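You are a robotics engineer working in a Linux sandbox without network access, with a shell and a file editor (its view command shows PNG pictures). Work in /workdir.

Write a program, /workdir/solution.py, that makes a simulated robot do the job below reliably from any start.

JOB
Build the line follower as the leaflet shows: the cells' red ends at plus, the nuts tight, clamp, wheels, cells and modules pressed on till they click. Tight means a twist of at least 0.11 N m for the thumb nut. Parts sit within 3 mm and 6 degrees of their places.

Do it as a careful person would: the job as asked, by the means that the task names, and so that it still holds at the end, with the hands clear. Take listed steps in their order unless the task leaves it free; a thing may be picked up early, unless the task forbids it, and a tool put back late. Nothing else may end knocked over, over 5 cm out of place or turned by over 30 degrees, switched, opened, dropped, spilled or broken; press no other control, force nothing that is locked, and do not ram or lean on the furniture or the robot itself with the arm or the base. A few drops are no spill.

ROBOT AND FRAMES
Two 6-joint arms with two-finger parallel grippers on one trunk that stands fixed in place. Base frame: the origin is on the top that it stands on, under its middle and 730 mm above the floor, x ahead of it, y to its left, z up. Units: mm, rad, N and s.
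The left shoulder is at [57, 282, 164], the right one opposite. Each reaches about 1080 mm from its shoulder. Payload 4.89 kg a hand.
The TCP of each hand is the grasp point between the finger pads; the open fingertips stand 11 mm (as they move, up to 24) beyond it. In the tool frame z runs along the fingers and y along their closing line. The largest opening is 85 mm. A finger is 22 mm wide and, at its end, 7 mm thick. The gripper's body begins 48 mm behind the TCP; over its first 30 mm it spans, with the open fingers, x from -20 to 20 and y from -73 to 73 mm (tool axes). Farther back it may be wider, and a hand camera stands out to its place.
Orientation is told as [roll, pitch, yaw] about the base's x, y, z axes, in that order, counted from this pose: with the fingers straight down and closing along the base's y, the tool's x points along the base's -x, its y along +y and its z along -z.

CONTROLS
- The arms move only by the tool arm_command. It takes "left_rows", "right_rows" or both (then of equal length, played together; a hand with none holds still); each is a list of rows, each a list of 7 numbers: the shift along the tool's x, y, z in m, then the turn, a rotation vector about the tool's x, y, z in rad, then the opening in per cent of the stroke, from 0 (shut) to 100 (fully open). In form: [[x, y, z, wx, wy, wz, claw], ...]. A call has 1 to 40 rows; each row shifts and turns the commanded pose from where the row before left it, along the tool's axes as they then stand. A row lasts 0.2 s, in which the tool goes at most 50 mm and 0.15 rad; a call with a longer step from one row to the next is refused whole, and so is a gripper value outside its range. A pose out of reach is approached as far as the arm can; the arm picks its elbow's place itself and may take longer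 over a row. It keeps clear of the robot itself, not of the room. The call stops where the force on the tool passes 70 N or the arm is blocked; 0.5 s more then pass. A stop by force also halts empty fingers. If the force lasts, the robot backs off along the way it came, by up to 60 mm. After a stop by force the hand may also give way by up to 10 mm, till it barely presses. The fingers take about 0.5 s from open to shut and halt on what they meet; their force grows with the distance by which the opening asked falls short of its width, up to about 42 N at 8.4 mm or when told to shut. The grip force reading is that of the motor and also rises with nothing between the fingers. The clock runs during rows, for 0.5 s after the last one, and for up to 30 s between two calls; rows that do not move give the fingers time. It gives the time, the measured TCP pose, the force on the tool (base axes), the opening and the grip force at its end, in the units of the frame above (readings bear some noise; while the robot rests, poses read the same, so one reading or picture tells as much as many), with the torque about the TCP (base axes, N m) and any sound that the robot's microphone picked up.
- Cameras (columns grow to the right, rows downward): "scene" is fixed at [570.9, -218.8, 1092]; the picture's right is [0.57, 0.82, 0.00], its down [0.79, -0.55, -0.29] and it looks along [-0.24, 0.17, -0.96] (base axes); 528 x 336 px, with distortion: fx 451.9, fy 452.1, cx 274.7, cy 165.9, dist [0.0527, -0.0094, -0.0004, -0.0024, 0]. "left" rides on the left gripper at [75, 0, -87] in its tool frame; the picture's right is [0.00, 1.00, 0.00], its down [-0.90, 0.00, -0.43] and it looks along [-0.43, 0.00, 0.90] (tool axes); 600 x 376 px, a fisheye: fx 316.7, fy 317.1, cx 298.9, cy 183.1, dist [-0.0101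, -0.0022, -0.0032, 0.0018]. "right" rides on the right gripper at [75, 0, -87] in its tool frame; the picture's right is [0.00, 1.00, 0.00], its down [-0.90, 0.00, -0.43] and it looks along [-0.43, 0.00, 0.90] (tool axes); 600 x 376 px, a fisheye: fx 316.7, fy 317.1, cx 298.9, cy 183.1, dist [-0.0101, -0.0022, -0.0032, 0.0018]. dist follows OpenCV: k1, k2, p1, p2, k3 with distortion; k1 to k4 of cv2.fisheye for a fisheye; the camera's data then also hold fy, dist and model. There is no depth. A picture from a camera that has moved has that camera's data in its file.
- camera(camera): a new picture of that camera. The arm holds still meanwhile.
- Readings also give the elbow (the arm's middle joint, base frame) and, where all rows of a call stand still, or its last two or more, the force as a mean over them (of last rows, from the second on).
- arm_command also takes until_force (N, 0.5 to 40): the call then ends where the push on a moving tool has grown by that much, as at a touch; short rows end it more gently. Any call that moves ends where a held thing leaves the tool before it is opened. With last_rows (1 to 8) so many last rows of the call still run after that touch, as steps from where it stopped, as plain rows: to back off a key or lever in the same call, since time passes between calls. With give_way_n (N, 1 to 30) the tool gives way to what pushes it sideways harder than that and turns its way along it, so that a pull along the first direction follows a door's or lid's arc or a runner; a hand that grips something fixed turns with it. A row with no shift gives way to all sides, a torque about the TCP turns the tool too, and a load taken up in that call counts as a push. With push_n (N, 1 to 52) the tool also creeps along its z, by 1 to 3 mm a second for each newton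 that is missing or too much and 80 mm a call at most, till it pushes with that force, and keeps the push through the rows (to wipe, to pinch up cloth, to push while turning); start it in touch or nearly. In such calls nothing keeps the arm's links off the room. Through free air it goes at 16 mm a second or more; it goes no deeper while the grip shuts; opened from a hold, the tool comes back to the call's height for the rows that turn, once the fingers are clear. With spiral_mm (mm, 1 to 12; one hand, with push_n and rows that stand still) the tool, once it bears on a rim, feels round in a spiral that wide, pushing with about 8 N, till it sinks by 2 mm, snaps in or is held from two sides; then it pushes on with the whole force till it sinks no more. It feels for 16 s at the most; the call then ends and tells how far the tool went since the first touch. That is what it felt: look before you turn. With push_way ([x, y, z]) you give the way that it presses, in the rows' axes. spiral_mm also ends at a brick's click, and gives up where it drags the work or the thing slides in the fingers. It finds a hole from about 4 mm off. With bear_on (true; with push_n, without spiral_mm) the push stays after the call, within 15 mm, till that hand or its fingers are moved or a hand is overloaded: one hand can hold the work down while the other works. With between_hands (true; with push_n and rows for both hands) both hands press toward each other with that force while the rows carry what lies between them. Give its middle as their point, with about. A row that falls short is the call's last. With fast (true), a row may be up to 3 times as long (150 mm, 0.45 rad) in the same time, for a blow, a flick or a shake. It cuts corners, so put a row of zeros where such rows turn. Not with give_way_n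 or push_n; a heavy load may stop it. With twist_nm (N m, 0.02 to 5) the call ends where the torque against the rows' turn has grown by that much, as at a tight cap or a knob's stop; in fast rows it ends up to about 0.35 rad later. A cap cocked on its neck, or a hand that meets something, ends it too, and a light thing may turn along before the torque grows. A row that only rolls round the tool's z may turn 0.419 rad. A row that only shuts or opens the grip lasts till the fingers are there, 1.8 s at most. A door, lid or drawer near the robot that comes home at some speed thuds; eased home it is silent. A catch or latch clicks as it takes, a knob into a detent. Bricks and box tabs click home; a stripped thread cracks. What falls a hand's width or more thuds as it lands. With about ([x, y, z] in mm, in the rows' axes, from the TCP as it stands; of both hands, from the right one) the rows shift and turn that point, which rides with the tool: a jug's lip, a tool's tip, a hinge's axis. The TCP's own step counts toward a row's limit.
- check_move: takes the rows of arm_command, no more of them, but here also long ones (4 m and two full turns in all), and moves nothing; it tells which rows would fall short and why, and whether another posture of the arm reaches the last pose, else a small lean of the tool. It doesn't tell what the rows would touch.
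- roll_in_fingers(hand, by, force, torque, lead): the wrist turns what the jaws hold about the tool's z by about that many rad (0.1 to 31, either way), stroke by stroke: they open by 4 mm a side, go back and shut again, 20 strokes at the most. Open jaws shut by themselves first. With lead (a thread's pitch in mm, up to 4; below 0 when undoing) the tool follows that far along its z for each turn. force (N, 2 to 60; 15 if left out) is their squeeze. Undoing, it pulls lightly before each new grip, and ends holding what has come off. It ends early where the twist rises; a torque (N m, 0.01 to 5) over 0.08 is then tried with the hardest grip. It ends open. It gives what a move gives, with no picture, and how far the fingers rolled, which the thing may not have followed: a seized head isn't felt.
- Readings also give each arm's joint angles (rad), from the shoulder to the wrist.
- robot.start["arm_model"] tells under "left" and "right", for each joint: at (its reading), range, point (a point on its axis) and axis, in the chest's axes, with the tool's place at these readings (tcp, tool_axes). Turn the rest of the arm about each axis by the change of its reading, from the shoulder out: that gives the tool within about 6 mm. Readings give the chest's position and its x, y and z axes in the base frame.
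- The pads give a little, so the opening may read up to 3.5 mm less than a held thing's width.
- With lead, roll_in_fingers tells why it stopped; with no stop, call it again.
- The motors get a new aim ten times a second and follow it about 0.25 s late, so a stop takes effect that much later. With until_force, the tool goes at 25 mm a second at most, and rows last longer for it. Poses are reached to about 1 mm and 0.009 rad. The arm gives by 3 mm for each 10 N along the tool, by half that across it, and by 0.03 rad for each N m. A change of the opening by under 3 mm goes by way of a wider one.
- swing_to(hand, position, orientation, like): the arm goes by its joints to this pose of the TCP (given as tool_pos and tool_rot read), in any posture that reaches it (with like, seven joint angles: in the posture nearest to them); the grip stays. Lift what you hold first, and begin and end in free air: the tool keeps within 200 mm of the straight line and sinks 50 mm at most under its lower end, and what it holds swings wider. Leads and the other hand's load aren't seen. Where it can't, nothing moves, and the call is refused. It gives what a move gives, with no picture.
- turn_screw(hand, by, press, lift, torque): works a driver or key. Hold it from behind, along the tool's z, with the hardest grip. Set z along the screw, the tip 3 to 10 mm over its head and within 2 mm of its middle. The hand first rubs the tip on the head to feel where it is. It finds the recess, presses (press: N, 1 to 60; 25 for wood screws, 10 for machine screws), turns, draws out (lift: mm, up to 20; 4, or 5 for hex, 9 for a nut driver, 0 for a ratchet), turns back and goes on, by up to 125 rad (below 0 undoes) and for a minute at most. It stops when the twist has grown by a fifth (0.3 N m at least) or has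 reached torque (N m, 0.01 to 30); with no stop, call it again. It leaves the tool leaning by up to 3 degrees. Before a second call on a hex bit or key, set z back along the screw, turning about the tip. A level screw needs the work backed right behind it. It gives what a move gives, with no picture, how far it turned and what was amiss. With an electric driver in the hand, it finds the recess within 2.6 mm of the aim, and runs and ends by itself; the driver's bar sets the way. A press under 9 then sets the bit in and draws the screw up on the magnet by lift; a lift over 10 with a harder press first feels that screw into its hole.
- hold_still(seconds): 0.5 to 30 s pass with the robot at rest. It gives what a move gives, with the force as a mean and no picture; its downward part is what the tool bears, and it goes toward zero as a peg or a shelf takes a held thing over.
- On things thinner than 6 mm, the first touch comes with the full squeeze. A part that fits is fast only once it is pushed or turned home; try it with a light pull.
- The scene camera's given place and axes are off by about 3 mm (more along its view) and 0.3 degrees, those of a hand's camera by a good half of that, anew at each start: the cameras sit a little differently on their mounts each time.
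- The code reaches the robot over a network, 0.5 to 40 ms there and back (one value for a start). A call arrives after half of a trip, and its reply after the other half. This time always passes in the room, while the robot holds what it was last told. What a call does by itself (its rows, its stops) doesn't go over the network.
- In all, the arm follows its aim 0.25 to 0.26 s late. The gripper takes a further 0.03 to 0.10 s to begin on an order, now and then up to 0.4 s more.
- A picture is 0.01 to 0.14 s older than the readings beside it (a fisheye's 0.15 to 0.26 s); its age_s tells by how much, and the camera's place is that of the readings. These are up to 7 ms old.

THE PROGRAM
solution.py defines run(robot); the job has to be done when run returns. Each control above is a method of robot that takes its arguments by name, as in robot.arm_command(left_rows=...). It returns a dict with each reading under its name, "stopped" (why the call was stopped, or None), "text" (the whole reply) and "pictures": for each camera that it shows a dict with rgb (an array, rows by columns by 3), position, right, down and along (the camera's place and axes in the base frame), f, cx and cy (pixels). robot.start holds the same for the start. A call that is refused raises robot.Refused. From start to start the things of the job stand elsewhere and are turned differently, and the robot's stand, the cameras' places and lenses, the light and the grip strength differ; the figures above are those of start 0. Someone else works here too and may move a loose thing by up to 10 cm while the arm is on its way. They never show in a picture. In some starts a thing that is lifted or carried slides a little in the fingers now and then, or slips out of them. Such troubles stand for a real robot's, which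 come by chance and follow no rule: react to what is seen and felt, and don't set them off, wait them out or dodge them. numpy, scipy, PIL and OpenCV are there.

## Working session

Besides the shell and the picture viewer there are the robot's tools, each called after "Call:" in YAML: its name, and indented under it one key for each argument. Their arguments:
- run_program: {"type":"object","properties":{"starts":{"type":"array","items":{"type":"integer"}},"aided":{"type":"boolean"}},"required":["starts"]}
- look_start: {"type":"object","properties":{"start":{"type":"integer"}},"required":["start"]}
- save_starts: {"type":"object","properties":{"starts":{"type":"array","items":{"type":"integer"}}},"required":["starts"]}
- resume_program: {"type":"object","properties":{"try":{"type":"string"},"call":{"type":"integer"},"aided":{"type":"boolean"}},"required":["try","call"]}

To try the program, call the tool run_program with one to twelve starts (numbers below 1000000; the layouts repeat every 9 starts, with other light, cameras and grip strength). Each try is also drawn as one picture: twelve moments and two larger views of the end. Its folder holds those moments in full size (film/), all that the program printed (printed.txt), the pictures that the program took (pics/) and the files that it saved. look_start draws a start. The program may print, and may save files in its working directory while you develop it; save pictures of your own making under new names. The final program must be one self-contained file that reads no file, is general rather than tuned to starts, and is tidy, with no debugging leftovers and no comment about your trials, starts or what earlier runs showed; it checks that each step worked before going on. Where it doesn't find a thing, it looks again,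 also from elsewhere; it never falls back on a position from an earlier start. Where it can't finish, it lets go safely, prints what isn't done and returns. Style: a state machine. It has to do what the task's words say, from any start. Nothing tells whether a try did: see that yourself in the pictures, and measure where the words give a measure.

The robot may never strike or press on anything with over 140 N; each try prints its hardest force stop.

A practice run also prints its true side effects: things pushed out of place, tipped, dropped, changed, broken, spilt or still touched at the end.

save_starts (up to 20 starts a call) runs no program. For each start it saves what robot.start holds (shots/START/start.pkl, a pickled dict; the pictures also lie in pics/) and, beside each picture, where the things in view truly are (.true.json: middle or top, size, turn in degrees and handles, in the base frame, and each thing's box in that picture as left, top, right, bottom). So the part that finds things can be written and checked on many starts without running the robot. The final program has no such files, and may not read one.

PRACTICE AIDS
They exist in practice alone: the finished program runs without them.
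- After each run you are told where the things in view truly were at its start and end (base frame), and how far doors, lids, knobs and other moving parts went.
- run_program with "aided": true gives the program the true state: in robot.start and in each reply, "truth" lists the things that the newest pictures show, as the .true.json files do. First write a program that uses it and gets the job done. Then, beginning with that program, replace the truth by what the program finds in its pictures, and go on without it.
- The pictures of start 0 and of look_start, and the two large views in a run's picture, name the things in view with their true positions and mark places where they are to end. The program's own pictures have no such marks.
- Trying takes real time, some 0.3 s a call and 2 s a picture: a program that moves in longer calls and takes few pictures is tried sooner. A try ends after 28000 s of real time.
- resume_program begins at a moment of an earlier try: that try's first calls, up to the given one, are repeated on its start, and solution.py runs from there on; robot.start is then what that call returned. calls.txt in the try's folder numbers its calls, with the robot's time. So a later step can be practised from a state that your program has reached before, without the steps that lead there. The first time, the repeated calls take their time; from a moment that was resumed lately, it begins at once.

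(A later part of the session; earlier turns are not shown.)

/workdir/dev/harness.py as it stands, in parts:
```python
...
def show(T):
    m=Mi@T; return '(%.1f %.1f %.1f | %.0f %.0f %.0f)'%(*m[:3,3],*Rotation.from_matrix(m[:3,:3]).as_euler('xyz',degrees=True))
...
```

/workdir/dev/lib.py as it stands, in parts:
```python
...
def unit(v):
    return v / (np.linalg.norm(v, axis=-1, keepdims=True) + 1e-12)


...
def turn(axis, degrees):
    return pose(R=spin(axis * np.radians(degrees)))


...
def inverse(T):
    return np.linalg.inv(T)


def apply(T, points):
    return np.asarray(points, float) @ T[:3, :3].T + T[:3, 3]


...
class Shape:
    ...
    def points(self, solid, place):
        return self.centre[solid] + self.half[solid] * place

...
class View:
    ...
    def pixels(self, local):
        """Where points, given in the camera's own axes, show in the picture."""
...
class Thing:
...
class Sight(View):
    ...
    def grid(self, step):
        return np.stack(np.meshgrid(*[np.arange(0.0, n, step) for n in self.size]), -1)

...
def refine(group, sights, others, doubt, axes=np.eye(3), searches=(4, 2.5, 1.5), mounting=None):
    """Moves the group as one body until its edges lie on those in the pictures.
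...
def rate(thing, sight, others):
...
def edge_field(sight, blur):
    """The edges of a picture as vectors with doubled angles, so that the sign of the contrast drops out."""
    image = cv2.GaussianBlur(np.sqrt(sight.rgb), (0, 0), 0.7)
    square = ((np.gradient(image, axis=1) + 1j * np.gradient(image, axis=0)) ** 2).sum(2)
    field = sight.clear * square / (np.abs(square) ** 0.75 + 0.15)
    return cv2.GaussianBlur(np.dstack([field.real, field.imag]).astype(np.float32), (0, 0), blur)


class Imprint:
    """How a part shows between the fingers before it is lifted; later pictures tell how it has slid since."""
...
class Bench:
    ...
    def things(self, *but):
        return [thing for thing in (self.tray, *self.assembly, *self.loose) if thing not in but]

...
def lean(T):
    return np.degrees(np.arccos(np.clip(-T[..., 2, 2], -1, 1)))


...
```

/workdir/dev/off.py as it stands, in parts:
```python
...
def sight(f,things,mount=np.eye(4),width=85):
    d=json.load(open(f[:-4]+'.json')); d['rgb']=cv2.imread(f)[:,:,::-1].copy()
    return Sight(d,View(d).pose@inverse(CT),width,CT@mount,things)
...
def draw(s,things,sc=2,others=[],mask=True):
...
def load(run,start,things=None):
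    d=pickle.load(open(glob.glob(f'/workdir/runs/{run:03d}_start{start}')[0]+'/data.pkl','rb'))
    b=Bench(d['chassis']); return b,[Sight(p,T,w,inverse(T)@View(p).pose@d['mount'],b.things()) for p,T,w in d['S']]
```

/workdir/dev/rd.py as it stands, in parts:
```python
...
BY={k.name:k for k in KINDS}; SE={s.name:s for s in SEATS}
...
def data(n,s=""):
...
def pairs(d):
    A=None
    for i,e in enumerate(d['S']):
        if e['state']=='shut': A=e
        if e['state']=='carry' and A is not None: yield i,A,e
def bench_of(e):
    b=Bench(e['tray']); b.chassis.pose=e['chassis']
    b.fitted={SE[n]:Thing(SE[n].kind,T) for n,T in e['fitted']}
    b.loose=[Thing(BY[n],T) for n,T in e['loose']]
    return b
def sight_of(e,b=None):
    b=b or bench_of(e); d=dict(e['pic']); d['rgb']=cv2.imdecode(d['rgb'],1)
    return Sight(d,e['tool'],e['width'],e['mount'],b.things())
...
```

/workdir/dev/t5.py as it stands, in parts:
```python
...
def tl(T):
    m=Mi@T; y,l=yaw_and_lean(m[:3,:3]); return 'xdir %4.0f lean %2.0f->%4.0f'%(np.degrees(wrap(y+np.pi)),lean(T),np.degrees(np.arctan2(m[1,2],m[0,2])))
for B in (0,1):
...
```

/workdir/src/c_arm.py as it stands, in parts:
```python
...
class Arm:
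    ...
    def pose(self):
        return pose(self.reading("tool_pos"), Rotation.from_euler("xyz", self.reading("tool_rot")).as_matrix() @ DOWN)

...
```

```bash
cd /workdir/dev; cat > t32.py <<'EOF'
from rd import *
import sys
def fits(self,sight):
    down = unit(-sight.tool[2, :3] * [1, 0, 1]); camera = inverse(sight.pose) @ sight.tool
    def motion(drop, side, tilt): return pose(self.pivot + drop * down + side * np.cross(Y, down)) @ turn(Y, tilt)
    def agreement(field, slides, count):
        local = np.array([apply(camera @ motion(*slide), self.points[:count]) for slide in slides])
        seen = cv2.remap(field, sight.pixels(local).astype(np.float32), None, cv2.INTER_LINEAR)
        return (seen * self.vectors[:count]).sum((1, 2)) / (self.vectors[:count] ** 2).sum()
    field=edge_field(sight,0.5)
    s0=np.array(list(itertools.product((0,),(-.3,0,.3),(0,)))); a=agreement(field,s0,None); f0=a.max()
    s1=np.array(list(itertools.product(np.arange(0,20,.25),(-.3,0,.3),(0,)))); a=agreement(field,s1,None); f1,b1=a.max(),s1[a.argmax()]
    slides = np.array(list(itertools.product(np.arange(-3, 20, 1.5), np.arange(-6, 7, 1.5), np.arange(-32, 33, 4))))
    starts = slides[np.argsort(-agreement(edge_field(sight, 1.6), slides, 200))[:8]]
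    steps, results = np.array(list(itertools.product((0, -1, 1), repeat=3))), []
    for slide in [np.zeros(3), *starts]:
        for size in (0.7, 0.7, 0.7, 0.35, 0.35, 0.35, 0.15, 0.15):
            trials = slide + steps * size * [1, 1, 2]; f = agreement(field, trials, None); slide = trials[f.argmax()]
        results.append((f.max(), slide))
    f2,b2=max(results,key=lambda r:r[0])
    return f0,f1,b1,f2,b2
out=[]
for run,st in [(19,2),(19,3),(20,4),(20,5),(21,6),(21,7),(21,8),(21,9)][int(sys.argv[1])::2]:
    d=data(run,st); last=None
    for i,A,e in pairs(d):
        if not e['held']: continue
        k=BY[A['held'][0]]; first=last is not A; last=A
        grip=min(k.grips,key=lambda g:abs(g.width-A['width']))
        im=Imprint(sight_of(A),Thing(k,A['held'][1]),grip.point)
        f0,f1,b1,f2,b2=fits(im,sight_of(e))
        if f2>f0*1.04 or f0<0.5: print(run,st,i,'%-12s'%k.name,'first' if first else '     ','lean %2.0f'%lean(e['tool']),'f0 %.2f f1 %.2f'%(f0,f1),b1[0],'f2 %.2f'%f2,b2.round(1),flush=True)
EOF
(OMP_NUM_THREADS=1 python t32.py 0 > /tmp/a0 2>&1 & OMP_NUM_THREADS=1 python t32.py 1 > /tmp/a1 2>&1; wait); cat /tmp/a0 /tmp/a1
```

```text
Traceback (most recent call last):
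  File "/workdir/dev/t32.py", line 27, in <module>
    k=BY[A['held'][0]]; first=last is not A; last=A
         ~~~~~~~~~^^^
TypeError: 'NoneType' object is not subscriptable
Traceback (most recent call last):
  File "/workdir/dev/t32.py", line 27, in <module>
    k=BY[A['held'][0]]; first=last is not A; last=A
         ~~~~~~~~~^^^
TypeError: 'NoneType' object is not subscriptable
```

```bash
cd /workdir/dev; cat t24.py; python - <<'EOF'
from rd import *
for run,st in [(19,2),(20,4),(20,5)]:
    d=data(run,st); print([(e['state'],e['held'] is not None) for e in d['S'][14:24]], d['S'][20].keys())
EOF
```

```text
from rd import *
import lib,sys
last=[None]
lib.note=lambda *a: last.__setitem__(0,a)
for run,st in eval(sys.argv[1]):
    d=data(run,st); TR=dict(d['TR']); lastA=None
    for i,A,B in pairs(d):
        if A is lastA and len(sys.argv)<3: continue
        lastA=A; k=BY[B['held'][0]]; t0=time.time()
        im=Imprint(sight_of(A),Thing(k,B['held'][1]),min(k.grips,key=lambda g:abs(g.width-A['width'])).point); T,fit=im.compare(sight_of(B))
        print('%s:%s %s %.2f/%.2f'%(st,B['seat'].replace('thumb ','')[:9],last[0][1].round(1),fit,last[0][2]),end=' | ')
    print('\n')
[('approach', False), ('shut', False), ('carry', True), ('inspect', False), ('approach', False), ('shut', False), ('carry', True), ('inspect', False), ('approach', False), ('shut', False)] dict_keys(['pic', 'tool', 'width', 'mount', 'state', 'seat', 'held', 'tray', 'chassis', 'fitted', 'loose', 'goal'])
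[('approach', False), ('shut', False), ('carry', True), ('inspect', False), ('approach', False), ('shut', False), ('carry', True), ('inspect', False), ('approach', False), ('shut', False)] dict_keys(['pic', 'tool', 'width', 'mount', 'state', 'seat', 'held', 'tray', 'chassis', 'fitted', 'loose', 'goal'])
[('approach', False), ('shut', False), ('carry', True), ('inspect', False), ('approach', False), ('shut', False), ('carry', True), ('inspect', False), ('approach', False), ('shut', False)] dict_keys(['pic', 'tool', 'width', 'mount', 'state', 'seat', 'held', 'tray', 'chassis', 'fitted', 'loose', 'goal'])
```

```bash
cd /workdir/dev; sed -i "s/k=BY\[A\['held'\]\[0\]\]; first=last is not A; last=A/k=BY[e['held'][0]]; first=last is not A; last=A; A['held']=A['held'] or e['held']/" t32.py; (OMP_NUM_THREADS=1 python t32.py 0 > /tmp/a0 2>&1 & OMP_NUM_THREADS=1 python t32.py 1 > /tmp/a1 2>&1; wait); cat /tmp/a0 /tmp/a1
```

```text
19 2 20 motor        first lean  1 f0 0.71 f1 0.74 1.0 f2 0.87 [-0.4  0.7  3.7]
19 2 34 wheel              lean  1 f0 0.72 f1 0.75 1.0 f2 0.82 [ 0.  -0.2 -1.9]
19 2 35 wheel              lean  1 f0 0.56 f1 0.70 1.75 f2 0.95 [ 0.  -0.2 -4.2]
19 2 40 wheel              lean  1 f0 0.69 f1 0.74 1.0 f2 0.84 [-0.  -0.3 -2.8]
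19 2 41 wheel              lean  3 f0 0.46 f1 0.62 2.0 f2 0.88 [-0.1 -0.3 -5.4]
19 2 42 wheel              lean  3 f0 0.40 f1 0.58 2.5 f2 0.99 [-0.4 -0.1 -7.3]
19 2 47 wheel              lean  1 f0 0.58 f1 0.66 1.25 f2 0.83 [-0.5  0.  -3.7]
19 2 48 wheel              lean  3 f0 0.38 f1 0.51 2.5 f2 0.87 [-0.4  0.  -6.8]
19 2 49 wheel              lean  4 f0 0.26 f1 0.40 3.5 f2 0.95 [ -0.4  -0.2 -10.2]
19 2 54 wheel              lean  1 f0 0.60 f1 0.70 1.5 f2 0.87 [-0.2 -0.1 -3.5]
19 2 55 wheel              lean  4 f0 0.33 f1 0.49 2.5 f2 0.88 [-0.2 -0.3 -7.9]
19 2 56 wheel              lean  5 f0 0.26 f1 0.43 3.25 f2 0.96 [-0.5 -0.2 -9.7]
19 2 61 wheel              lean  1 f0 0.42 f1 0.56 2.25 f2 0.88 [-0.4  0.  -5.8]
19 2 62 wheel              lean  6 f0 0.38 f1 0.53 2.25 f2 0.90 [-0.6  0.  -7.3]
20 4 24 clamp        first lean  1 f0 0.78 f1 0.93 1.5 f2 0.94 [ 3.4 -1.  -1.9]
20 4 52 pillar       first lean  0 f0 0.43 f1 0.43 0.0 f2 0.43 [0. 0. 0.]
20 4 56 pillar       first lean  9 f0 0.38 f1 0.38 0.0 f2 0.39 [ 8.2 -3.4  2.6]
20 4 57 pillar             lean 10 f0 0.36 f1 0.36 0.0 f2 0.38 [11.8 -5.1  3.4]
20 4 61 pillar       first lean 20 f0 0.57 f1 0.57 0.0 f2 0.65 [  9.5  -6.  -16. ]
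20 4 62 pillar             lean 20 f0 0.58 f1 0.58 0.0 f2 0.67 [  8.9  -7.  -23.2]
20 4 63 pillar             lean 20 f0 0.59 f1 0.59 0.0 f2 0.68 [  7.8  -6.7 -23.2]
20 4 67 pillar       first lean 30 f0 0.36 f1 0.61 19.75 f2 0.84 [15.6  0.4 -5.9]
20 4 68 pillar             lean 30 f0 0.36 f1 0.69 19.75 f2 0.88 [17.6  0.2 -6. ]
20 4 69 pillar             lean 30 f0 0.36 f1 0.69 19.75 f2 0.88 [15.8  0.2 -6.7]
20 4 70 pillar             lean 30 f0 0.37 f1 0.70 19.75 f2 0.90 [15.8  0.2 -6.7]
20 4 71 pillar             lean 30 f0 0.14 f1 0.16 19.75 f2 0.19 [20.9 -0.5 -6. ]
20 4 72 pillar             lean 30 f0 0.06 f1 0.14 19.75 f2 0.25 [ 21.6   0.  -24.7]
20 4 73 pillar             lean 30 f0 0.05 f1 0.11 18.5 f2 0.22 [ 20.8   0.  -24.4]
20 4 74 pillar             lean 30 f0 0.08 f1 0.14 19.5 f2 0.27 [ 21.2   0.  -24.7]
20 4 75 pillar             lean 30 f0 0.05 f1 0.13 19.75 f2 0.24 [ 22.    0.  -24.4]
20 4 76 pillar             lean 30 f0 0.05 f1 0.13 19.75 f2 0.25 [ 23.   0. -24.]
20 4 77 pillar             lean 30 f0 0.06 f1 0.14 19.75 f2 0.26 [ 13.8  -0.8 -33.5]
20 4 78 pillar             lean 30 f0 0.10 f1 0.16 19.75 f2 0.29 [ 10.7  -0.8 -35.4]
21 6 50 pillar       first lean  0 f0 0.40 f1 0.40 0.0 f2 0.40 [0. 0. 0.]
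21 6 54 pillar       first lean 10 f0 0.48 f1 0.48 0.0 f2 0.50 [  5.9  -7.2 -25.7]
21 6 58 pillar       first lean 20 f0 0.64 f1 0.67 2.75 f2 0.76 [  8.1  -4.5 -18.1]
21 6 59 pillar             lean 30 f0 0.68 f1 0.72 6.75 f2 0.74 [ 6.6 -1.5 -8. ]
21 6 60 pillar             lean 22 f0 0.57 f1 0.59 3.0 f2 0.68 [  3.6  -3.2 -17.3]
21 6 61 pillar             lean 27 f0 0.67 f1 0.70 3.75 f2 0.74 [  5.   -3.  -17.4]
21 6 62 pillar             lean 21 f0 0.87 f1 0.87 0.0 f2 0.91 [  0.4  -2.6 -16.7]
21 6 66 pillar       first lean 20 f0 0.76 f1 0.76 0.0 f2 0.86 [  1.   -3.  -18.8]
21 6 67 pillar             lean 32 f0 0.80 f1 0.81 3.0 f2 0.88 [  3.6  -3.  -20. ]
21 6 68 pillar             lean 30 f0 0.78 f1 0.79 2.5 f2 0.86 [  4.3  -3.  -18.9]
21 6 84 thumb nut    first lean  0 f0 -0.05 f1 0.11 2.5 f2 0.21 [ -0.5  -1.4 -38.9]
21 6 85 thumb nut          lean  8 f0 -0.16 f1 0.08 2.0 f2 0.23 [  2.4  -4.  -36.6]
21 8 51 pillar       first lean  0 f0 0.46 f1 0.46 0.0 f2 0.46 [0. 0. 0.]
21 8 55 pillar       first lean  9 f0 0.41 f1 0.41 0.0 f2 0.43 [  7.6  -8.4 -26.4]
21 8 59 pillar       first lean 20 f0 0.75 f1 0.75 1.25 f2 0.78 [  5.6  -5.6 -24.4]
21 8 63 pillar       first lean 30 f0 0.68 f1 0.68 2.75 f2 0.76 [ 9.3 -2.3 -7.6]
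21 8 64 pillar             lean 36 f0 0.62 f1 0.65 11.0 f2 0.73 [ 8.5 -1.4 -8.1]
21 8 65 pillar             lean 37 f0 0.63 f1 0.64 7.0 f2 0.72 [ 7.9 -1.2 -7.5]
21 8 66 pillar             lean 36 f0 0.61 f1 0.66 8.0 f2 0.75 [ 7.1 -1.  -9.3]
21 8 67 pillar             lean 37 f0 0.47 f1 0.48 5.5 f2 0.53 [ 6.4 -0.5 -6.7]
21 8 71 pillar       first lean 30 f0 0.82 f1 0.82 0.0 f2 0.88 [ 2.  -1.2 -5.9]
21 8 72 pillar             lean 34 f0 0.75 f1 0.79 4.5 f2 0.86 [ 5.4 -0.8 -4.9]
21 8 73 pillar             lean 34 f0 0.78 f1 0.80 4.0 f2 0.88 [ 6.8 -1.  -5.3]
21 8 74 pillar             lean 35 f0 0.79 f1 0.81 7.75 f2 0.88 [ 6.8 -1.  -5.3]
21 8 75 pillar             lean 34 f0 0.48 f1 0.48 0.25 f2 0.51 [ 6.2 -1.3 -6. ]
21 8 85 top deck           lean 20 f0 0.63 f1 0.65 1.0 f2 0.66 [ 1.  -0.2  0.1]
21 8 86 top deck           lean 20 f0 0.59 f1 0.64 1.25 f2 0.64 [ 1.8 -0.2 -0.1]
21 8 87 top deck           lean 20 f0 0.60 f1 0.64 1.25 f2 0.65 [ 1.8 -0.2 -0.1]
21 8 88 top deck           lean 20 f0 0.62 f1 0.66 1.75 f2 0.67 [ 1.7 -0.2 -0.3]
19 3 34 wheel              lean  2 f0 0.44 f1 0.55 1.25 f2 0.83 [-0.2 -0.2 -4.9]
19 3 35 wheel              lean  1 f0 0.37 f1 0.50 1.75 f2 0.95 [-0.3 -0.6 -7.5]
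19 3 40 wheel              lean  1 f0 0.44 f1 0.60 1.75 f2 0.84 [ 0.2 -0.2 -3.9]
19 3 41 wheel              lean  4 f0 0.28 f1 0.46 2.75 f2 0.83 [ 0.4 -0.4 -6.9]
19 3 42 wheel              lean  5 f0 0.17 f1 0.34 4.5 f2 0.91 [ -0.1  -0.1 -11. ]
19 3 47 wheel              lean  1 f0 0.49 f1 0.64 1.75 f2 0.88 [ 0.  -0.2 -4.1]
19 3 48 wheel              lean  5 f0 0.27 f1 0.48 3.0 f2 0.91 [ 0.1 -0.2 -8. ]
19 3 49 wheel              lean  5 f0 0.23 f1 0.40 4.0 f2 0.98 [  0.2  -0.3 -10.2]
19 3 54 wheel              lean  1 f0 0.53 f1 0.64 1.25 f2 0.87 [-0.  -0.2 -4. ]
19 3 55 wheel              lean  3 f0 0.29 f1 0.49 2.5 f2 0.86 [-0.2 -0.2 -7.8]
19 3 56 wheel              lean  4 f0 0.20 f1 0.39 3.75 f2 0.95 [ -0.2  -0.4 -11. ]
19 3 61 wheel              lean  1 f0 0.29 f1 0.47 2.25 f2 0.83 [-0.1 -0.2 -6.5]
19 3 62 wheel              lean  6 f0 0.17 f1 0.36 4.5 f2 0.83 [ -0.   -0.4 -11.1]
20 5 50 pillar       first lean  0 f0 0.43 f1 0.43 0.0 f2 0.43 [0. 0. 0.]
21 7 55 pillar       first lean  0 f0 0.36 f1 0.36 0.5 f2 0.37 [  8.8  -8.4 -10.9]
21 7 59 pillar       first lean 11 f0 0.41 f1 0.42 1.5 f2 0.46 [  6.6  -7.2 -27. ]
21 7 63 pillar       first lean 20 f0 0.73 f1 0.74 2.25 f2 0.79 [  5.8  -4.4 -19.5]
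21 7 67 pillar       first lean 30 f0 0.87 f1 0.91 5.0 f2 0.93 [ 6.  -1.  -3.9]
21 9 51 pillar       first lean  0 f0 0.34 f1 0.34 0.0 f2 0.34 [0. 0. 0.]
21 9 55 pillar       first lean 10 f0 0.48 f1 0.49 0.75 f2 0.50 [ 4.2 -1.5  1.4]
21 9 59 pillar       first lean 20 f0 0.69 f1 0.69 0.0 f2 0.73 [  1.3  -2.  -11.1]
21 9 96 controller   first lean  1 f0 0.13 f1 0.75 8.0 f2 0.76 [ 8.2 -0.5  0.2]
```

```bash
cd /workdir/dev; cat > t33.py <<'EOF'
from rd import *
import sys
d=data(int(sys.argv[1]),sys.argv[2]); ims=[]
for i in eval(sys.argv[3]):
    e=d['S'][i]; b=bench_of(e); s=sight_of(e,b); print(i,e['state'],show(e['tool']),e['width'])
    ims.append(draw(s,b.things()[1:] if len(sys.argv)>4 else [],sc=1,mask=False))
grid(ims,2)
EOF
OMP_NUM_THREADS=1 python t33.py 21 7 "range(23,27)"; ls ../runs/021_start7/film
```

```text
23 approach  531.25 -132.30  88.30 | -179.7    0.0 -180.0 85.3
24 recover  515.34 -132.79 119.60 | -179.8   -0.2  179.9 85.4
25 approach  529.27 -132.30  91.60 | -179.8   -0.2  179.9 85.4
26 recover  511.73 -132.30 120.30 | -180.0   -0.1  179.9 85.2
00_0s.png
01_38s.png
02_88s.png
03_128s.png
04_184s.png
05_261s.png
06_410s.png
07_575s.png
08_713s.png
09_864s.png
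10_1075s.png
11_1270s.png
```

View /workdir/v/a.png

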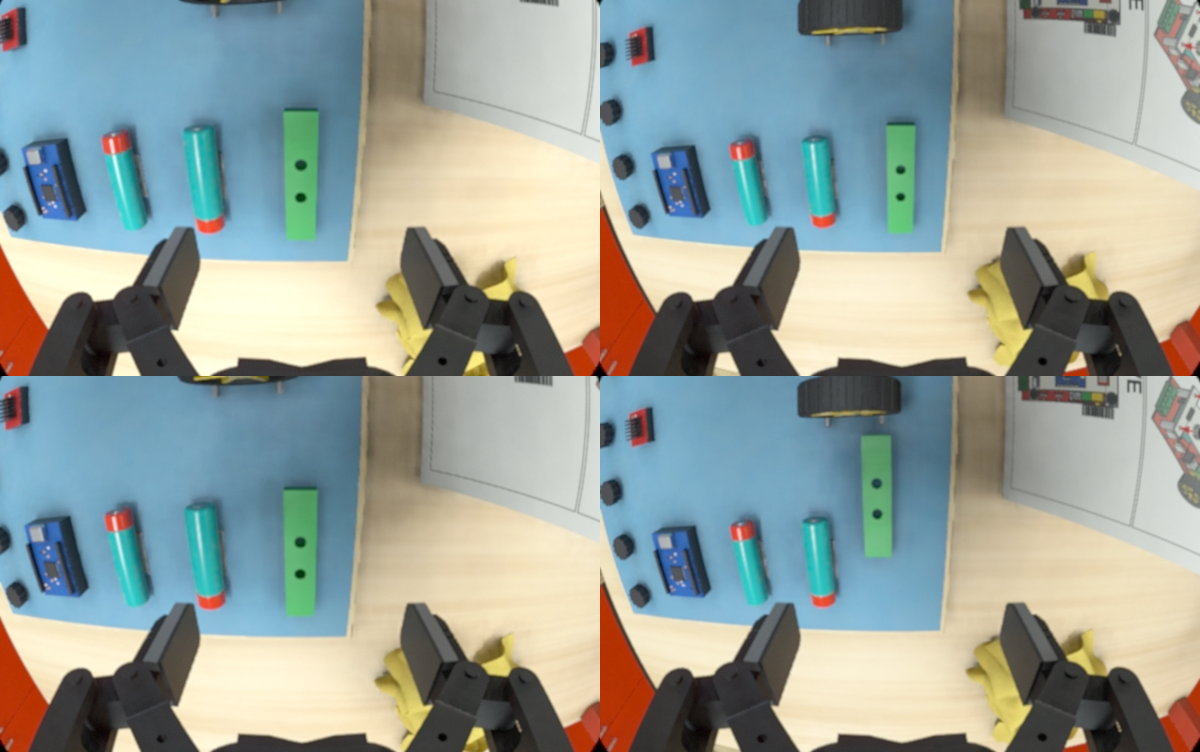

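```bash
cd /workdir; cp solution.py dev/stub.py; cat solution.py; cat > solution.py <<'EOF'
def run(robot):
    print(robot.start["text"])
EOF
sed -n 98,116p runs/021_start7/calls.txt
```

```text
import sys; sys.path.insert(0,'/workdir/dev')
import harness
def run(robot): harness.go(robot)
98 133.2 s camera
99 138.1 s arm_command
100 138.1 s camera
101 140.0 s arm_command
102 141.9 s arm_command
103 142.8 s arm_command
104 144.2 s arm_command
105 144.2 s check_move
106 145.2 s arm_command
107 147.1 s arm_command
108 147.1 s camera
109 149.8 s arm_command
110 149.9 s camera
111 151.8 s arm_command
112 153.7 s arm_command
113 154.7 s arm_command
114 155.6 s arm_command
115 156.9 s arm_command
116 157.0 s check_move
```

Call:
resume_program:
  try: "021_start7"
  call: 102

```text
start 7: the program ran to its end; ended at 142 s after 0 calls; force stops 0; side effects: none; picture: runs/022_start7/film.png
truly, at the start (base frame, mm): drive motor middle [203.0, -171.0, 20.0], turned 135.0 degrees; drive motor middle [482.0, 108.0, 20.0], turned 135.0 degrees; top deck middle [81.0, -209.0, 17.0], turned 45.0 degrees; deck pillar middle [173.0, -350.0, 27.0], turned 45.0 degrees; deck pillar middle [210.0, -313.0, 27.0], turned 45.0 degrees; deck pillar middle [247.0, -276.0, 27.0], turned 45.0 degrees; deck pillar middle [284.0, -240.0, 27.0], turned 45.0 degrees; motor clamp middle [468.0, 281.0, 14.0], turned 45.0 degrees; drive wheel middle [125.0, -100.0, 37.0], turned 135.0 degrees; drive wheel middle [411.0, 186.0, 37.0], turned 135.0 degrees; robot cell middle [508.0, 242.0, 18.0], turned 45.0 degrees; robot cell middle [547.0, 203.0, 18.0], turned -135.0 degrees; line sensor middle [336.0, -187.0, 15.0], turned 45.0 degrees; thumb nut middle [562.0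, 18.0, 16.0], turned 45.0 degrees; thumb nut middle [599.0, 54.0, 16.0], turned 45.0 degrees; thumb nut middle [636.0, 91.0, 16.0], turned 45.0 degrees
truly, at the end (base frame, mm): drive motor middle [280.0, -24.0, 39.0], turned 135.0 degrees; drive motor middle [335.0, 31.0, 39.0], turned 135.0 degrees; top deck middle [81.0, -209.0, 17.0], turned 45.0 degrees; deck pillar middle [173.0, -350.0, 27.0], turned 45.0 degrees; deck pillar middle [210.0, -313.0, 27.0], turned 45.0 degrees; deck pillar middle [247.0, -276.0, 27.0], turned 45.0 degrees; deck pillar middle [284.0, -240.0, 27.0], turned 45.0 degrees; motor clamp middle [468.0, 281.0, 14.0], turned 45.0 degrees; drive wheel middle [411.0, 186.0, 37.0], turned 135.0 degrees; robot cell middle [508.0, 242.0, 18.0], turned 45.0 degrees; robot cell middle [547.0, 203.0, 18.0], turned -135.0 degrees; line sensor middle [336.0, -187.0, 15.0], turned 45.0 degrees; thumb nut middle [562.0, 18.0, 16.0], turned 45.0 degrees; thumb nut middle [599.0, 54.0, 16.0], turned 45.0 degrees; thumb nut middle [636.0, 91.0, 16.0], turned 45.0 degrees; thumb nut middle [672.0, 128.0, 16.0], turned 45.0 degrees
t: 142.3
left_tool_pos: [292.8, 512.9, 485.9]
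left_tool_rot: [1.302, -0.967, -0.014]
left_force: [0.0, -0.7, -0.5]
left_torque: [-0.03, -0.01, 0.02]
left_gripper_width: 85.1
left_grip_force: 0.1
left_joint angles: [0.033, -0.681, 0.0, 2.384, 2.627, 2.889, 0.044]
left_elbow: [-207.8, 422.7, 493.5]
right_tool_pos: [471.3, 283.6, 41.3]
right_tool_rot: [-0.003, 0.003, 0.784]
right_force: [-0.4, 0.0, -0.1]
right_torque: [0.03, -0.03, 0.0]
right_gripper_width: 36.5
right_grip_force: 0.1
right_joint angles: [0.878, 0.92, 0.0, 1.011, 1.925, 1.573, 0.094]
right_elbow: [271.3, -155.0, 422.3]
right joints allow a turn about the tool's z of: [2.967, -3.142]
chest position: [-0.1, -0.2, 164.1]
chest axes: [[1.0, 0.0, 0.0], [0.0, 1.0, 0.0], [0.0, 0.0, 1.0]]
```

Call:
resume_program:
  try: "021_start7"
  call: 101

```text
start 7: the program ran to its end; ended at 140 s after 0 calls; force stops 0; side effects: none; picture: runs/023_start7/film.png
truly, at the start (base frame, mm): drive motor middle [203.0, -171.0, 20.0], turned 135.0 degrees; drive motor middle [482.0, 108.0, 20.0], turned 135.0 degrees; top deck middle [81.0, -209.0, 17.0], turned 45.0 degrees; deck pillar middle [173.0, -350.0, 27.0], turned 45.0 degrees; deck pillar middle [210.0, -313.0, 27.0], turned 45.0 degrees; deck pillar middle [247.0, -276.0, 27.0], turned 45.0 degrees; deck pillar middle [284.0, -240.0, 27.0], turned 45.0 degrees; motor clamp middle [468.0, 281.0, 14.0], turned 45.0 degrees; drive wheel middle [125.0, -100.0, 37.0], turned 135.0 degrees; drive wheel middle [411.0, 186.0, 37.0], turned 135.0 degrees; robot cell middle [508.0, 242.0, 18.0], turned 45.0 degrees; robot cell middle [547.0, 203.0, 18.0], turned -135.0 degrees; line sensor middle [336.0, -187.0, 15.0], turned 45.0 degrees; thumb nut middle [562.0, 18.0, 16.0],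 turned 45.0 degrees; thumb nut middle [599.0, 54.0, 16.0], turned 45.0 degrees; thumb nut middle [636.0, 91.0, 16.0], turned 45.0 degrees
truly, at the end (base frame, mm): drive motor middle [280.0, -24.0, 39.0], turned 135.0 degrees; drive motor middle [335.0, 31.0, 39.0], turned 135.0 degrees; top deck middle [81.0, -209.0, 17.0], turned 45.0 degrees; deck pillar middle [173.0, -350.0, 27.0], turned 45.0 degrees; deck pillar middle [210.0, -313.0, 27.0], turned 45.0 degrees; deck pillar middle [247.0, -276.0, 27.0], turned 45.0 degrees; deck pillar middle [284.0, -240.0, 27.0], turned 45.0 degrees; motor clamp middle [468.0, 281.0, 14.0], turned 45.0 degrees; drive wheel middle [411.0, 186.0, 37.0], turned 135.0 degrees; robot cell middle [508.0, 242.0, 18.0], turned 45.0 degrees; robot cell middle [547.0, 203.0, 18.0], turned -135.0 degrees; line sensor middle [336.0, -187.0, 15.0], turned 45.0 degrees; thumb nut middle [562.0, 18.0, 16.0], turned 45.0 degrees; thumb nut middle [599.0, 54.0, 16.0], turned 45.0 degrees; thumb nut middle [636.0, 91.0, 16.0], turned 45.0 degrees; thumb nut middle [672.0, 128.0, 16.0], turned 45.0 degrees
t: 140.4
left_tool_pos: [292.8, 512.9, 485.9]
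left_tool_rot: [1.302, -0.967, -0.014]
left_force: [0.0, -0.7, -0.5]
left_mean force: [-0.33, -0.06, 0.17]
left_torque: [0.03, 0.0, 0.01]
left_gripper_width: 85.1
left_grip_force: 0.0
left_joint angles: [0.033, -0.681, 0.0, 2.384, 2.627, 2.889, 0.044]
left_elbow: [-206.1, 421.2, 494.4]
right_tool_pos: [467.0, 281.0, 69.7]
right_tool_rot: [-0.004, 0.005, 0.784]
right_force: [0.8, -0.6, 0.0]
right_mean force: [0.16, -0.05, -0.32]
right_torque: [0.0, 0.0, 0.0]
right_gripper_width: 36.2
right_grip_force: 0.0
right_joint angles: [0.88, 0.883, 0.0, 1.005, 1.881, 1.573, 0.096]
right_elbow: [262.5, -162.2, 434.2]
right joints allow a turn about the tool's z of: [2.967, -3.142]
chest position: [-0.1, -0.2, 164.1]
chest axes: [[1.0, 0.0, 0.0], [0.0, 1.0, 0.0], [0.0, 0.0, 1.0]]
```

```bash
cd /workdir; cp dev/stub.py solution.py; cd dev; python - <<'EOF'
from rd import *
d=data(21,'8'); TR=dict(d['TR'])
for t in TR[84][:30]: print({k:v for k,v in t.items() if k not in('box','boxes')})
EOF
```

```text
{'name': 'drive motor', 'centre': [279.0, -24.0, 40.0], 'size': [61.0, 22.0, 34.0], 'yaw': 134.0, 'tilt': 92, 'foot_top_z': [28.0, 52.0]}
{'name': 'drive motor', 'centre': [336.0, 32.0, 40.0], 'size': [61.0, 22.0, 34.0], 'yaw': 134.0, 'tilt': 92, 'foot_top_z': [28.0, 52.0]}
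{'name': 'top deck', 'centre': [328.0, -19.0, 97.0], 'size': [90.0, 168.0, 15.0], 'yaw': 44.0, 'tilt': 0, 'foot_top_z': [89.0, 105.0]}
{'name': 'deck pillar', 'centre': [405.0, -47.0, 49.0], 'size': [14.0, 14.0, 36.0], 'yaw': 67.0, 'tilt': 1, 'foot_top_z': [31.0, 67.0]}
{'name': 'deck pillar', 'centre': [357.0, -94.0, 49.0], 'size': [14.0, 14.0, 36.0], 'yaw': 22.0, 'tilt': 1, 'foot_top_z': [31.0, 67.0]}
{'name': 'deck pillar', 'centre': [302.0, 59.0, 46.0], 'size': [14.0, 14.0, 36.0], 'yaw': -152.0, 'tilt': 1, 'foot_top_z': [28.0, 64.0]}
{'name': 'deck pillar', 'centre': [253.0, 11.0, 46.0], 'size': [14.0, 14.0, 36.0], 'yaw': 72.0, 'tilt': 1, 'foot_top_z': [28.0, 64.0]}
{'name': 'motor clamp', 'centre': [308.0, 4.0, 57.0], 'size': [80.0, 18.0, 10.0], 'yaw': 45.0, 'tilt': 1, 'foot_top_z': [51.0, 62.0]}
{'name': 'drive wheel', 'centre': [254.0, -22.0, 39.0], 'size': [56.0, 56.0, 18.0], 'yaw': 134.0, 'tilt': 92, 'foot_top_z': [9.0, 69.0]}
{'name': 'drive wheel', 'centre': [335.0, 57.0, 39.0], 'size': [56.0, 56.0, 18.0], 'yaw': 134.0, 'tilt': 92, 'foot_top_z': [9.0, 69.0]}
{'name': 'robot cell', 'centre': [345.0, -34.0, 41.0], 'size': [65.0, 18.0, 18.0], 'yaw': 44.0, 'tilt': 1, 'foot_top_z': [32.0, 51.0]}
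{'name': 'robot cell', 'centre': [366.0, -56.0, 42.0], 'size': [65.0, 18.0, 18.0], 'yaw': 45.0, 'tilt': 21, 'foot_top_z': [30.0, 54.0]}
{'name': 'line sensor', 'centre': [398.0, -88.0, 38.0], 'size': [56.0, 24.0, 13.0], 'yaw': 44.0, 'tilt': 1, 'foot_top_z': [31.0, 44.0]}
{'name': 'thumb nut', 'centre': [562.0, 18.0, 16.0], 'size': [23.0, 23.0, 14.0], 'yaw': 45.0, 'tilt': 0, 'foot_top_z': [9.0, 23.0]}
{'name': 'thumb nut', 'centre': [599.0, 54.0, 16.0], 'size': [23.0, 23.0, 14.0], 'yaw': 45.0, 'tilt': 0, 'foot_top_z': [9.0, 23.0]}
{'name': 'thumb nut', 'centre': [636.0, 91.0, 16.0], 'size': [23.0, 23.0, 14.0], 'yaw': 45.0, 'tilt': 0, 'foot_top_z': [9.0, 23.0]}
```

```bash
cd /workdir/dev; cat > tz.py <<'EOF'
from rd import *
import sys
d=data(int(sys.argv[1]),sys.argv[2]); prev={}
for i,tr in d['TR']:
    if i>=len(d['S']): continue
    e=d['S'][i]; out=[]
    for name,T in e['fitted']:
        if name not in('first motor','second motor','line sensor','clamp','first wheel','second wheel','cell 1','cell 2','top deck'): continue
        if not tr: continue
        t=min(tr,key=lambda t:np.linalg.norm(t['centre']-T[:3,3]))
        if np.linalg.norm(t['centre']-T[:3,3])>8: continue
        c=np.array(t['centre'])
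        if name not in prev or np.abs(prev[name]-c).max()>1.1: out.append('%s %s'%(name,c.astype(int))); prev[name]=c
    if out: print(i,e['state'],e['seat'],'|',' '.join(out))
EOF
python tz.py 21 8; cd ..;  awk '/^choose pillar 4/,/^choose top deck/' runs/021_start8/log.txt | cut -c1-130 | head -64
```

```text
18 approach second motor | first motor [281 -24  39]
25 inspect clamp | second motor [335  32  39]
26 approach first wheel | clamp [308   4  56]
32 approach second wheel | first wheel [254 -20  39]
35 inspect second wheel | first wheel [253 -22  39]
36 approach line sensor | second wheel [333  57  39]
40 inspect line sensor | first motor [279 -24  39]
41 approach cell 1 | line sensor [398 -87  34]
45 approach cell 2 | cell 1 [344 -34  40]
49 approach pillar 1 | cell 2 [366 -56  39]
66 carry pillar 4 | line sensor [398 -88  38] cell 2 [366 -56  42]
81 inspect pillar 4 | second wheel [335  57  39]
87 carry top deck | second wheel [333  58  39] line sensor [398 -87  34] cell 2 [366 -55  39]
94 approach thumb nut 1 | top deck [328 -17  72]
choose pillar 4 t=460 real=695 call=286 pic=61
  plan seat pillar(-124.8 -370.5 26.8 | -0 0 -22) w 13.6 lean 30 30
  hover pillar(-125.5 -369.9 26.8 | -0 0 -22) s1.00 p0.91 e0.85 g1347
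  shut 12.9 [0.4 -0.6 0.1 -0.0 0.2 -0.4]
  in hand [-6.0 0.0 4.8 0.0 -6.4 0.0] 0.70
  chassis [0.4 -0.1 0.0 0.0 0.0 -0.1] s0.47 p0.87 e0.76 g33533
    touch 38.9 [0.3 -0.3 38.9 -0.2 -0.0 -0.1] [-0.8 -0.1 0.9] 0
    press 5 38.9 [-0.1 -0.1 38.9 -0.2 -0.1 0.0] [1.7 -0.4 3.9] 0
  in hand [-1.2 0.0 1.3 0.0 -0.2 0.0] 0.68
   true slide [0.0 -0.3 -0.0] tilt 1 7
  chassis [0.3 -0.0 0.0 0.0 0.0 0.1] s0.42 p0.87 e0.69 g28468
    touch 37.1 [0.2 -0.5 37.1 -0.1 -0.2 -0.2] [0.5 -0.8 0.9] 0
    press 5 37.0 [0.2 -0.3 37.0 -0.2 -0.3 -0.1] [1.4 0.0 3.7] 0
  in hand [1.4 0.0 -1.7 0.0 0.1 0.0] 0.67
   true slide [0.1 0.5 0.3] tilt 1 7
  chassis [-0.4 0.0 0.0 0.0 0.0 -0.0] s0.42 p0.91 e0.75 g28744
    touch 39.2 [1.3 0.4 39.2 -0.1 -0.1 -0.2] [0.6 0.6 0.5] 0
    press 5 33.0 [1.9 0.4 33.0 -0.2 -0.4 -0.1] [3.3 -1.1 1.1] 0
    press 5 23.8 [1.9 0.3 23.8 -0.2 -0.4 -0.1] [2.8 -1.6 3.3] 0
    press 5 20.3 [1.6 0.4 20.3 -0.2 -0.2 -0.1] [0.7 -1.1 3.0] 0
    press 5 17.6 [1.0 0.4 17.6 -0.2 -0.2 -0.1] [0.5 -0.6 2.1] 0
  in hand [0.2 0.0 0.2 0.0 -0.7 0.0] 0.71
  chassis [0.4 0.1 0.0 -0.0 0.0 -0.5] s0.44 p0.87 e0.71 g29762
    touch 41.8 [0.2 -0.4 41.8 -0.5 -0.2 -0.1] [0.6 -0.7 0.7] 0
    press 5 41.6 [0.7 -0.3 41.6 -0.5 -0.2 -0.1] [-1.3 -0.4 3.3] 0
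!! insert: the pillar does not go into its place
recover pillar 4 t=555 real=861 call=334 pic=67
put_back pillar 4 t=555 real=861 call=334 pic=67
  in hand [-1.0 0.0 1.3 0.0 0.0 0.0] 0.49
  chassis [-0.0 -0.0 0.0 0.0 0.0 0.0] s0.00 p0.00 e0.00 g0
    touch -1.3 [0.4 0.2 -1.3 -0.1 0.1 -0.1] [0.0 -1.0 -0.2] 0
    press 5 -4.9 [0.1 0.3 -4.9 0.0 0.0 -0.2] [0.4 0.8 -0.3] 0
choose pillar 4 t=575 real=891 call=348 pic=69
  plan seat pillar(-126.3 -370.0 26.8 | -0 0 -22) w 13.6 lean 30 30
  hover pillar(-126.5 -369.8 26.8 | 0 0 -22) s1.00 p0.96 e0.95 g1379
  shut 13.0 [-0.4 -0.6 0.2 0.0 0.0 0.1]
  in hand [-1.3 0.0 -0.6 0.0 -4.4 0.0] 0.83
  chassis [-0.4 0.0 0.0 -0.0 0.0 0.1] s0.47 p0.83 e0.64 g31235
    touch 48.6 [0.2 0.3 48.6 -0.1 -0.4 0.1] [0.8 -0.8 0.0] 0
    press 5 48.5 [0.7 -0.2 48.5 -0.1 -0.3 0.1] [0.4 -0.1 3.8] 0
  in hand [-3.2 0.0 4.3 0.0 -0.4 0.0] 0.82
  chassis [-0.0 -0.2 0.0 -0.0 0.0 0.1] s0.45 p0.83 e0.63 g30469
    touch 43.2 [-0.2 0.2 43.2 -0.4 -0.2 0.1] [-0.3 -0.0 0.2] 0
    press 5 43.2 [-0.2 0.3 43.2 -0.4 -0.1 0.1] [0.0 -0.4 3.1] 0
  in hand [0.2 0.0 -0.2 0.0 0.0 0.0] 0.84
  chassis [0.1 0.1 0.0 -0.0 0.0 -0.1] s0.46 p0.85 e0.65 g30775
    touch 43.4 [1.6 0.3 43.4 -0.2 0.6 -0.2] [0.0 0.0 0.2] 0
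    press 5 43.3 [1.8 0.3 43.3 -0.2 0.5 -0.2] [1.0 -0.6 6.1] 0
  in hand [-0.3 0.0 0.5 0.0 0.3 0.0] 0.84
  chassis [-0.2 -0.2 0.0 -0.0 0.0 -0.0] s0.44 p0.87 e0.67 g30387
    touch 42.9 [0.7 -0.2 42.9 0.1 -0.0 -0.2] [0.4 -0.2 0.5] 0
    press 5 42.8 [0.9 -0.1 42.8 0.1 0.1 -0.2] [-0.2 0.5 4.0] 0
!! insert: the pillar does not go into its place
recover pillar 4 t=659 real=1036 call=395 pic=75
put_back pillar 4 t=659 real=1036 call=395 pic=75
  in hand [0.9 0.0 -2.4 0.0 -1.6 0.0] 0.49
  chassis [0.0 0.0 0.0 -0.0 0.0 -0.0] s0.00 p0.00 e0.00 g0
    touch -0.4 [-0.3 -0.4 -0.4 -0.3 -0.3 -0.3] [0.8 0.6 0.4] 0
    press 5 -3.4 [0.2 -0.7 -3.4 -0.3 -0.2 -0.2] [0.3 0.4 3.4] 0
choose pillar 4 t=678 real=1058 call=409 pic=77
  plan seat pillar(-129.5 -369.7 26.8 | -0 0 -23) w 13.6 lean 30 30
  hover pillar(-129.8 -369.4 26.8 | -0 0 -23) s1.00 p0.96 e0.87 g1419
  shut 12.4 [0.2 -0.5 -0.1 -0.3 0.5 -0.1]
  in hand [-1.5 0.0 -0.6 0.0 -4.9 0.0] 0.91
```

```bash
cd /workdir/dev; cat > t34.py <<'EOF'
from rd import *
import sys
res={}
for run,st in [(20,4),(20,5),(21,6),(21,7),(21,8),(21,9)][int(sys.argv[1])::2]:
    d=data(run,st)
    for i,e in enumerate(d['S']):
        if e['state'] not in('inspect','carry') or e['goal'] is None: continue
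        seat=SE[e['seat']]
        if np.linalg.norm(e['goal'][:3,3]-seat.pose[:3,3])>1: continue
        b=bench_of(e)
        if e['state']=='carry': continue
        s=sight_of(e,b); me=[t for t in b.loose if t.kind is seat.kind and np.linalg.norm(t.place-(b.chassis.pose@e['goal'])[:3,3])<3][0]
        refine(b.assembly,[s],[b.tray,*b.loose],SEATED,searches=(5,2.5,1.5))
        def judge(T,others):
            t=Thing(seat.kind,T); refine([t],[s],others,(3,3,.3,1,1,5)); r=rate(t,s,others); g=gap(T,t.pose)
            return r.seen,r.paint,r.edges,r.gain,np.linalg.norm(g[:3]),np.degrees(np.linalg.norm(g[3:]))
        res.setdefault(seat.kind.name+' +',[]).append(judge(b.chassis.pose@e['goal'],b.things(me)))
        me.pose=b.chassis.pose@e['goal']; others=b.things()
        for k in SEATS[SEATS.index(seat)+1:SEATS.index(seat)+3]:
            seat0,seat=seat,k; j=judge(b.chassis.pose@k.pose,others)
            if j[0]>.5: res.setdefault(k.kind.name+' -',[]).append(j)
            seat=seat0
pickle.dump(res,open('/tmp/r%s.pkl'%sys.argv[1],'wb'))
EOF
(OMP_NUM_THREADS=1 python t34.py 0 & OMP_NUM_THREADS=1 python t34.py 1; wait); python - <<'EOF'
import pickle,numpy as np
np.set_printoptions(precision=2,suppress=True,linewidth=200)
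a,b=[pickle.load(open('/tmp/r%d.pkl'%i,'rb')) for i in (0,1)]
for k in sorted(set(a)|set(b)):
    v=np.array(a.get(k,[])+b.get(k,[])); print('%-16s'%k,len(v),' '.join('%s %.2f..%.2f'%(n,v[:,i].min(),v[:,i].max()) for i,n in enumerate(['s','p','e'])),'g %.0f..%.0f'%(v[:,3].min(),v[:,3].max()),'off %.1f %.1f'%(v[:,4].max(),v[:,5].max()))
EOF
```

```text
cell +           12 s 0.93..0.98 p 0.79..0.87 e 0.84..0.95 g 6187..7945 off 1.4 0.9
cell -           24 s 0.86..1.00 p 0.01..0.08 e 0.08..0.41 g -8577..-6060 off 3.0 2.3
clamp +          6 s 1.00..1.00 p 0.93..0.94 e 0.92..0.96 g 10382..11350 off 0.5 0.6
clamp -          12 s 0.92..0.98 p 0.03..0.04 e 0.11..0.22 g -12162..-8984 off 2.1 4.5
controller +     5 s 1.00..1.00 p 0.87..0.92 e 0.76..0.81 g 13401..16765 off 0.7 0.5
controller -     10 s 1.00..1.00 p 0.11..0.54 e 0.07..0.13 g -18215..-9523 off 2.5 4.2
line sensor +    6 s 1.00..1.00 p 0.45..0.82 e 0.36..0.52 g 4222..9517 off 0.3 0.8
line sensor -    12 s 0.73..1.00 p 0.00..0.07 e 0.01..0.16 g -7874..-3813 off 5.3 1.2
motor +          12 s 0.98..1.00 p 0.74..0.80 e 0.63..0.80 g 6713..7383 off 1.1 1.4
motor -          6 s 0.84..0.91 p 0.00..0.00 e 0.13..0.25 g -8569..-7546 off 3.4 0.6
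motor driver +   5 s 1.00..1.00 p 0.59..0.68 e 0.70..0.82 g 297..1160 off 0.7 0.9
motor driver -   9 s 0.99..1.00 p 0.09..0.13 e 0.03..0.08 g -3506..-2502 off 3.6 1.0
pillar +         23 s 0.77..0.87 p 0.38..0.92 e 0.43..0.95 g -230..1087 off 1.3 1.6
pillar -         48 s 0.64..0.95 p 0.03..0.58 e 0.00..0.27 g -2114..-215 off 4.7 0.2
sonar +          5 s 0.99..0.99 p 0.86..0.94 e 0.59..0.73 g 2587..3449 off 0.9 1.2
sonar -          9 s 0.88..1.00 p 0.06..0.51 e 0.01..0.22 g -7405..-2336 off 4.9 4.5
thumb nut +      20 s 1.00..1.00 p 0.91..0.99 e 0.55..0.89 g 1311..3603 off 1.1 0.1
thumb nut -      30 s 0.53..1.00 p 0.05..0.83 e 0.00..0.39 g -3134..-865 off 5.3 0.1
top deck +       5 s 0.94..0.98 p 0.95..1.00 e 0.83..0.93 g 55081..69141 off 1.0 0.9
top deck -       11 s 0.88..0.99 p 0.05..0.10 e 0.04..0.13 g -60589..-38848 off 1.8 1.5
wheel +          12 s 0.84..1.00 p 0.69..0.94 e 0.63..0.83 g 8230..16359 off 1.4 1.6
wheel -          18 s 0.53..1.00 p 0.04..0.45 e 0.00..0.13 g -8001..-5478 off 3.8 4.0
```

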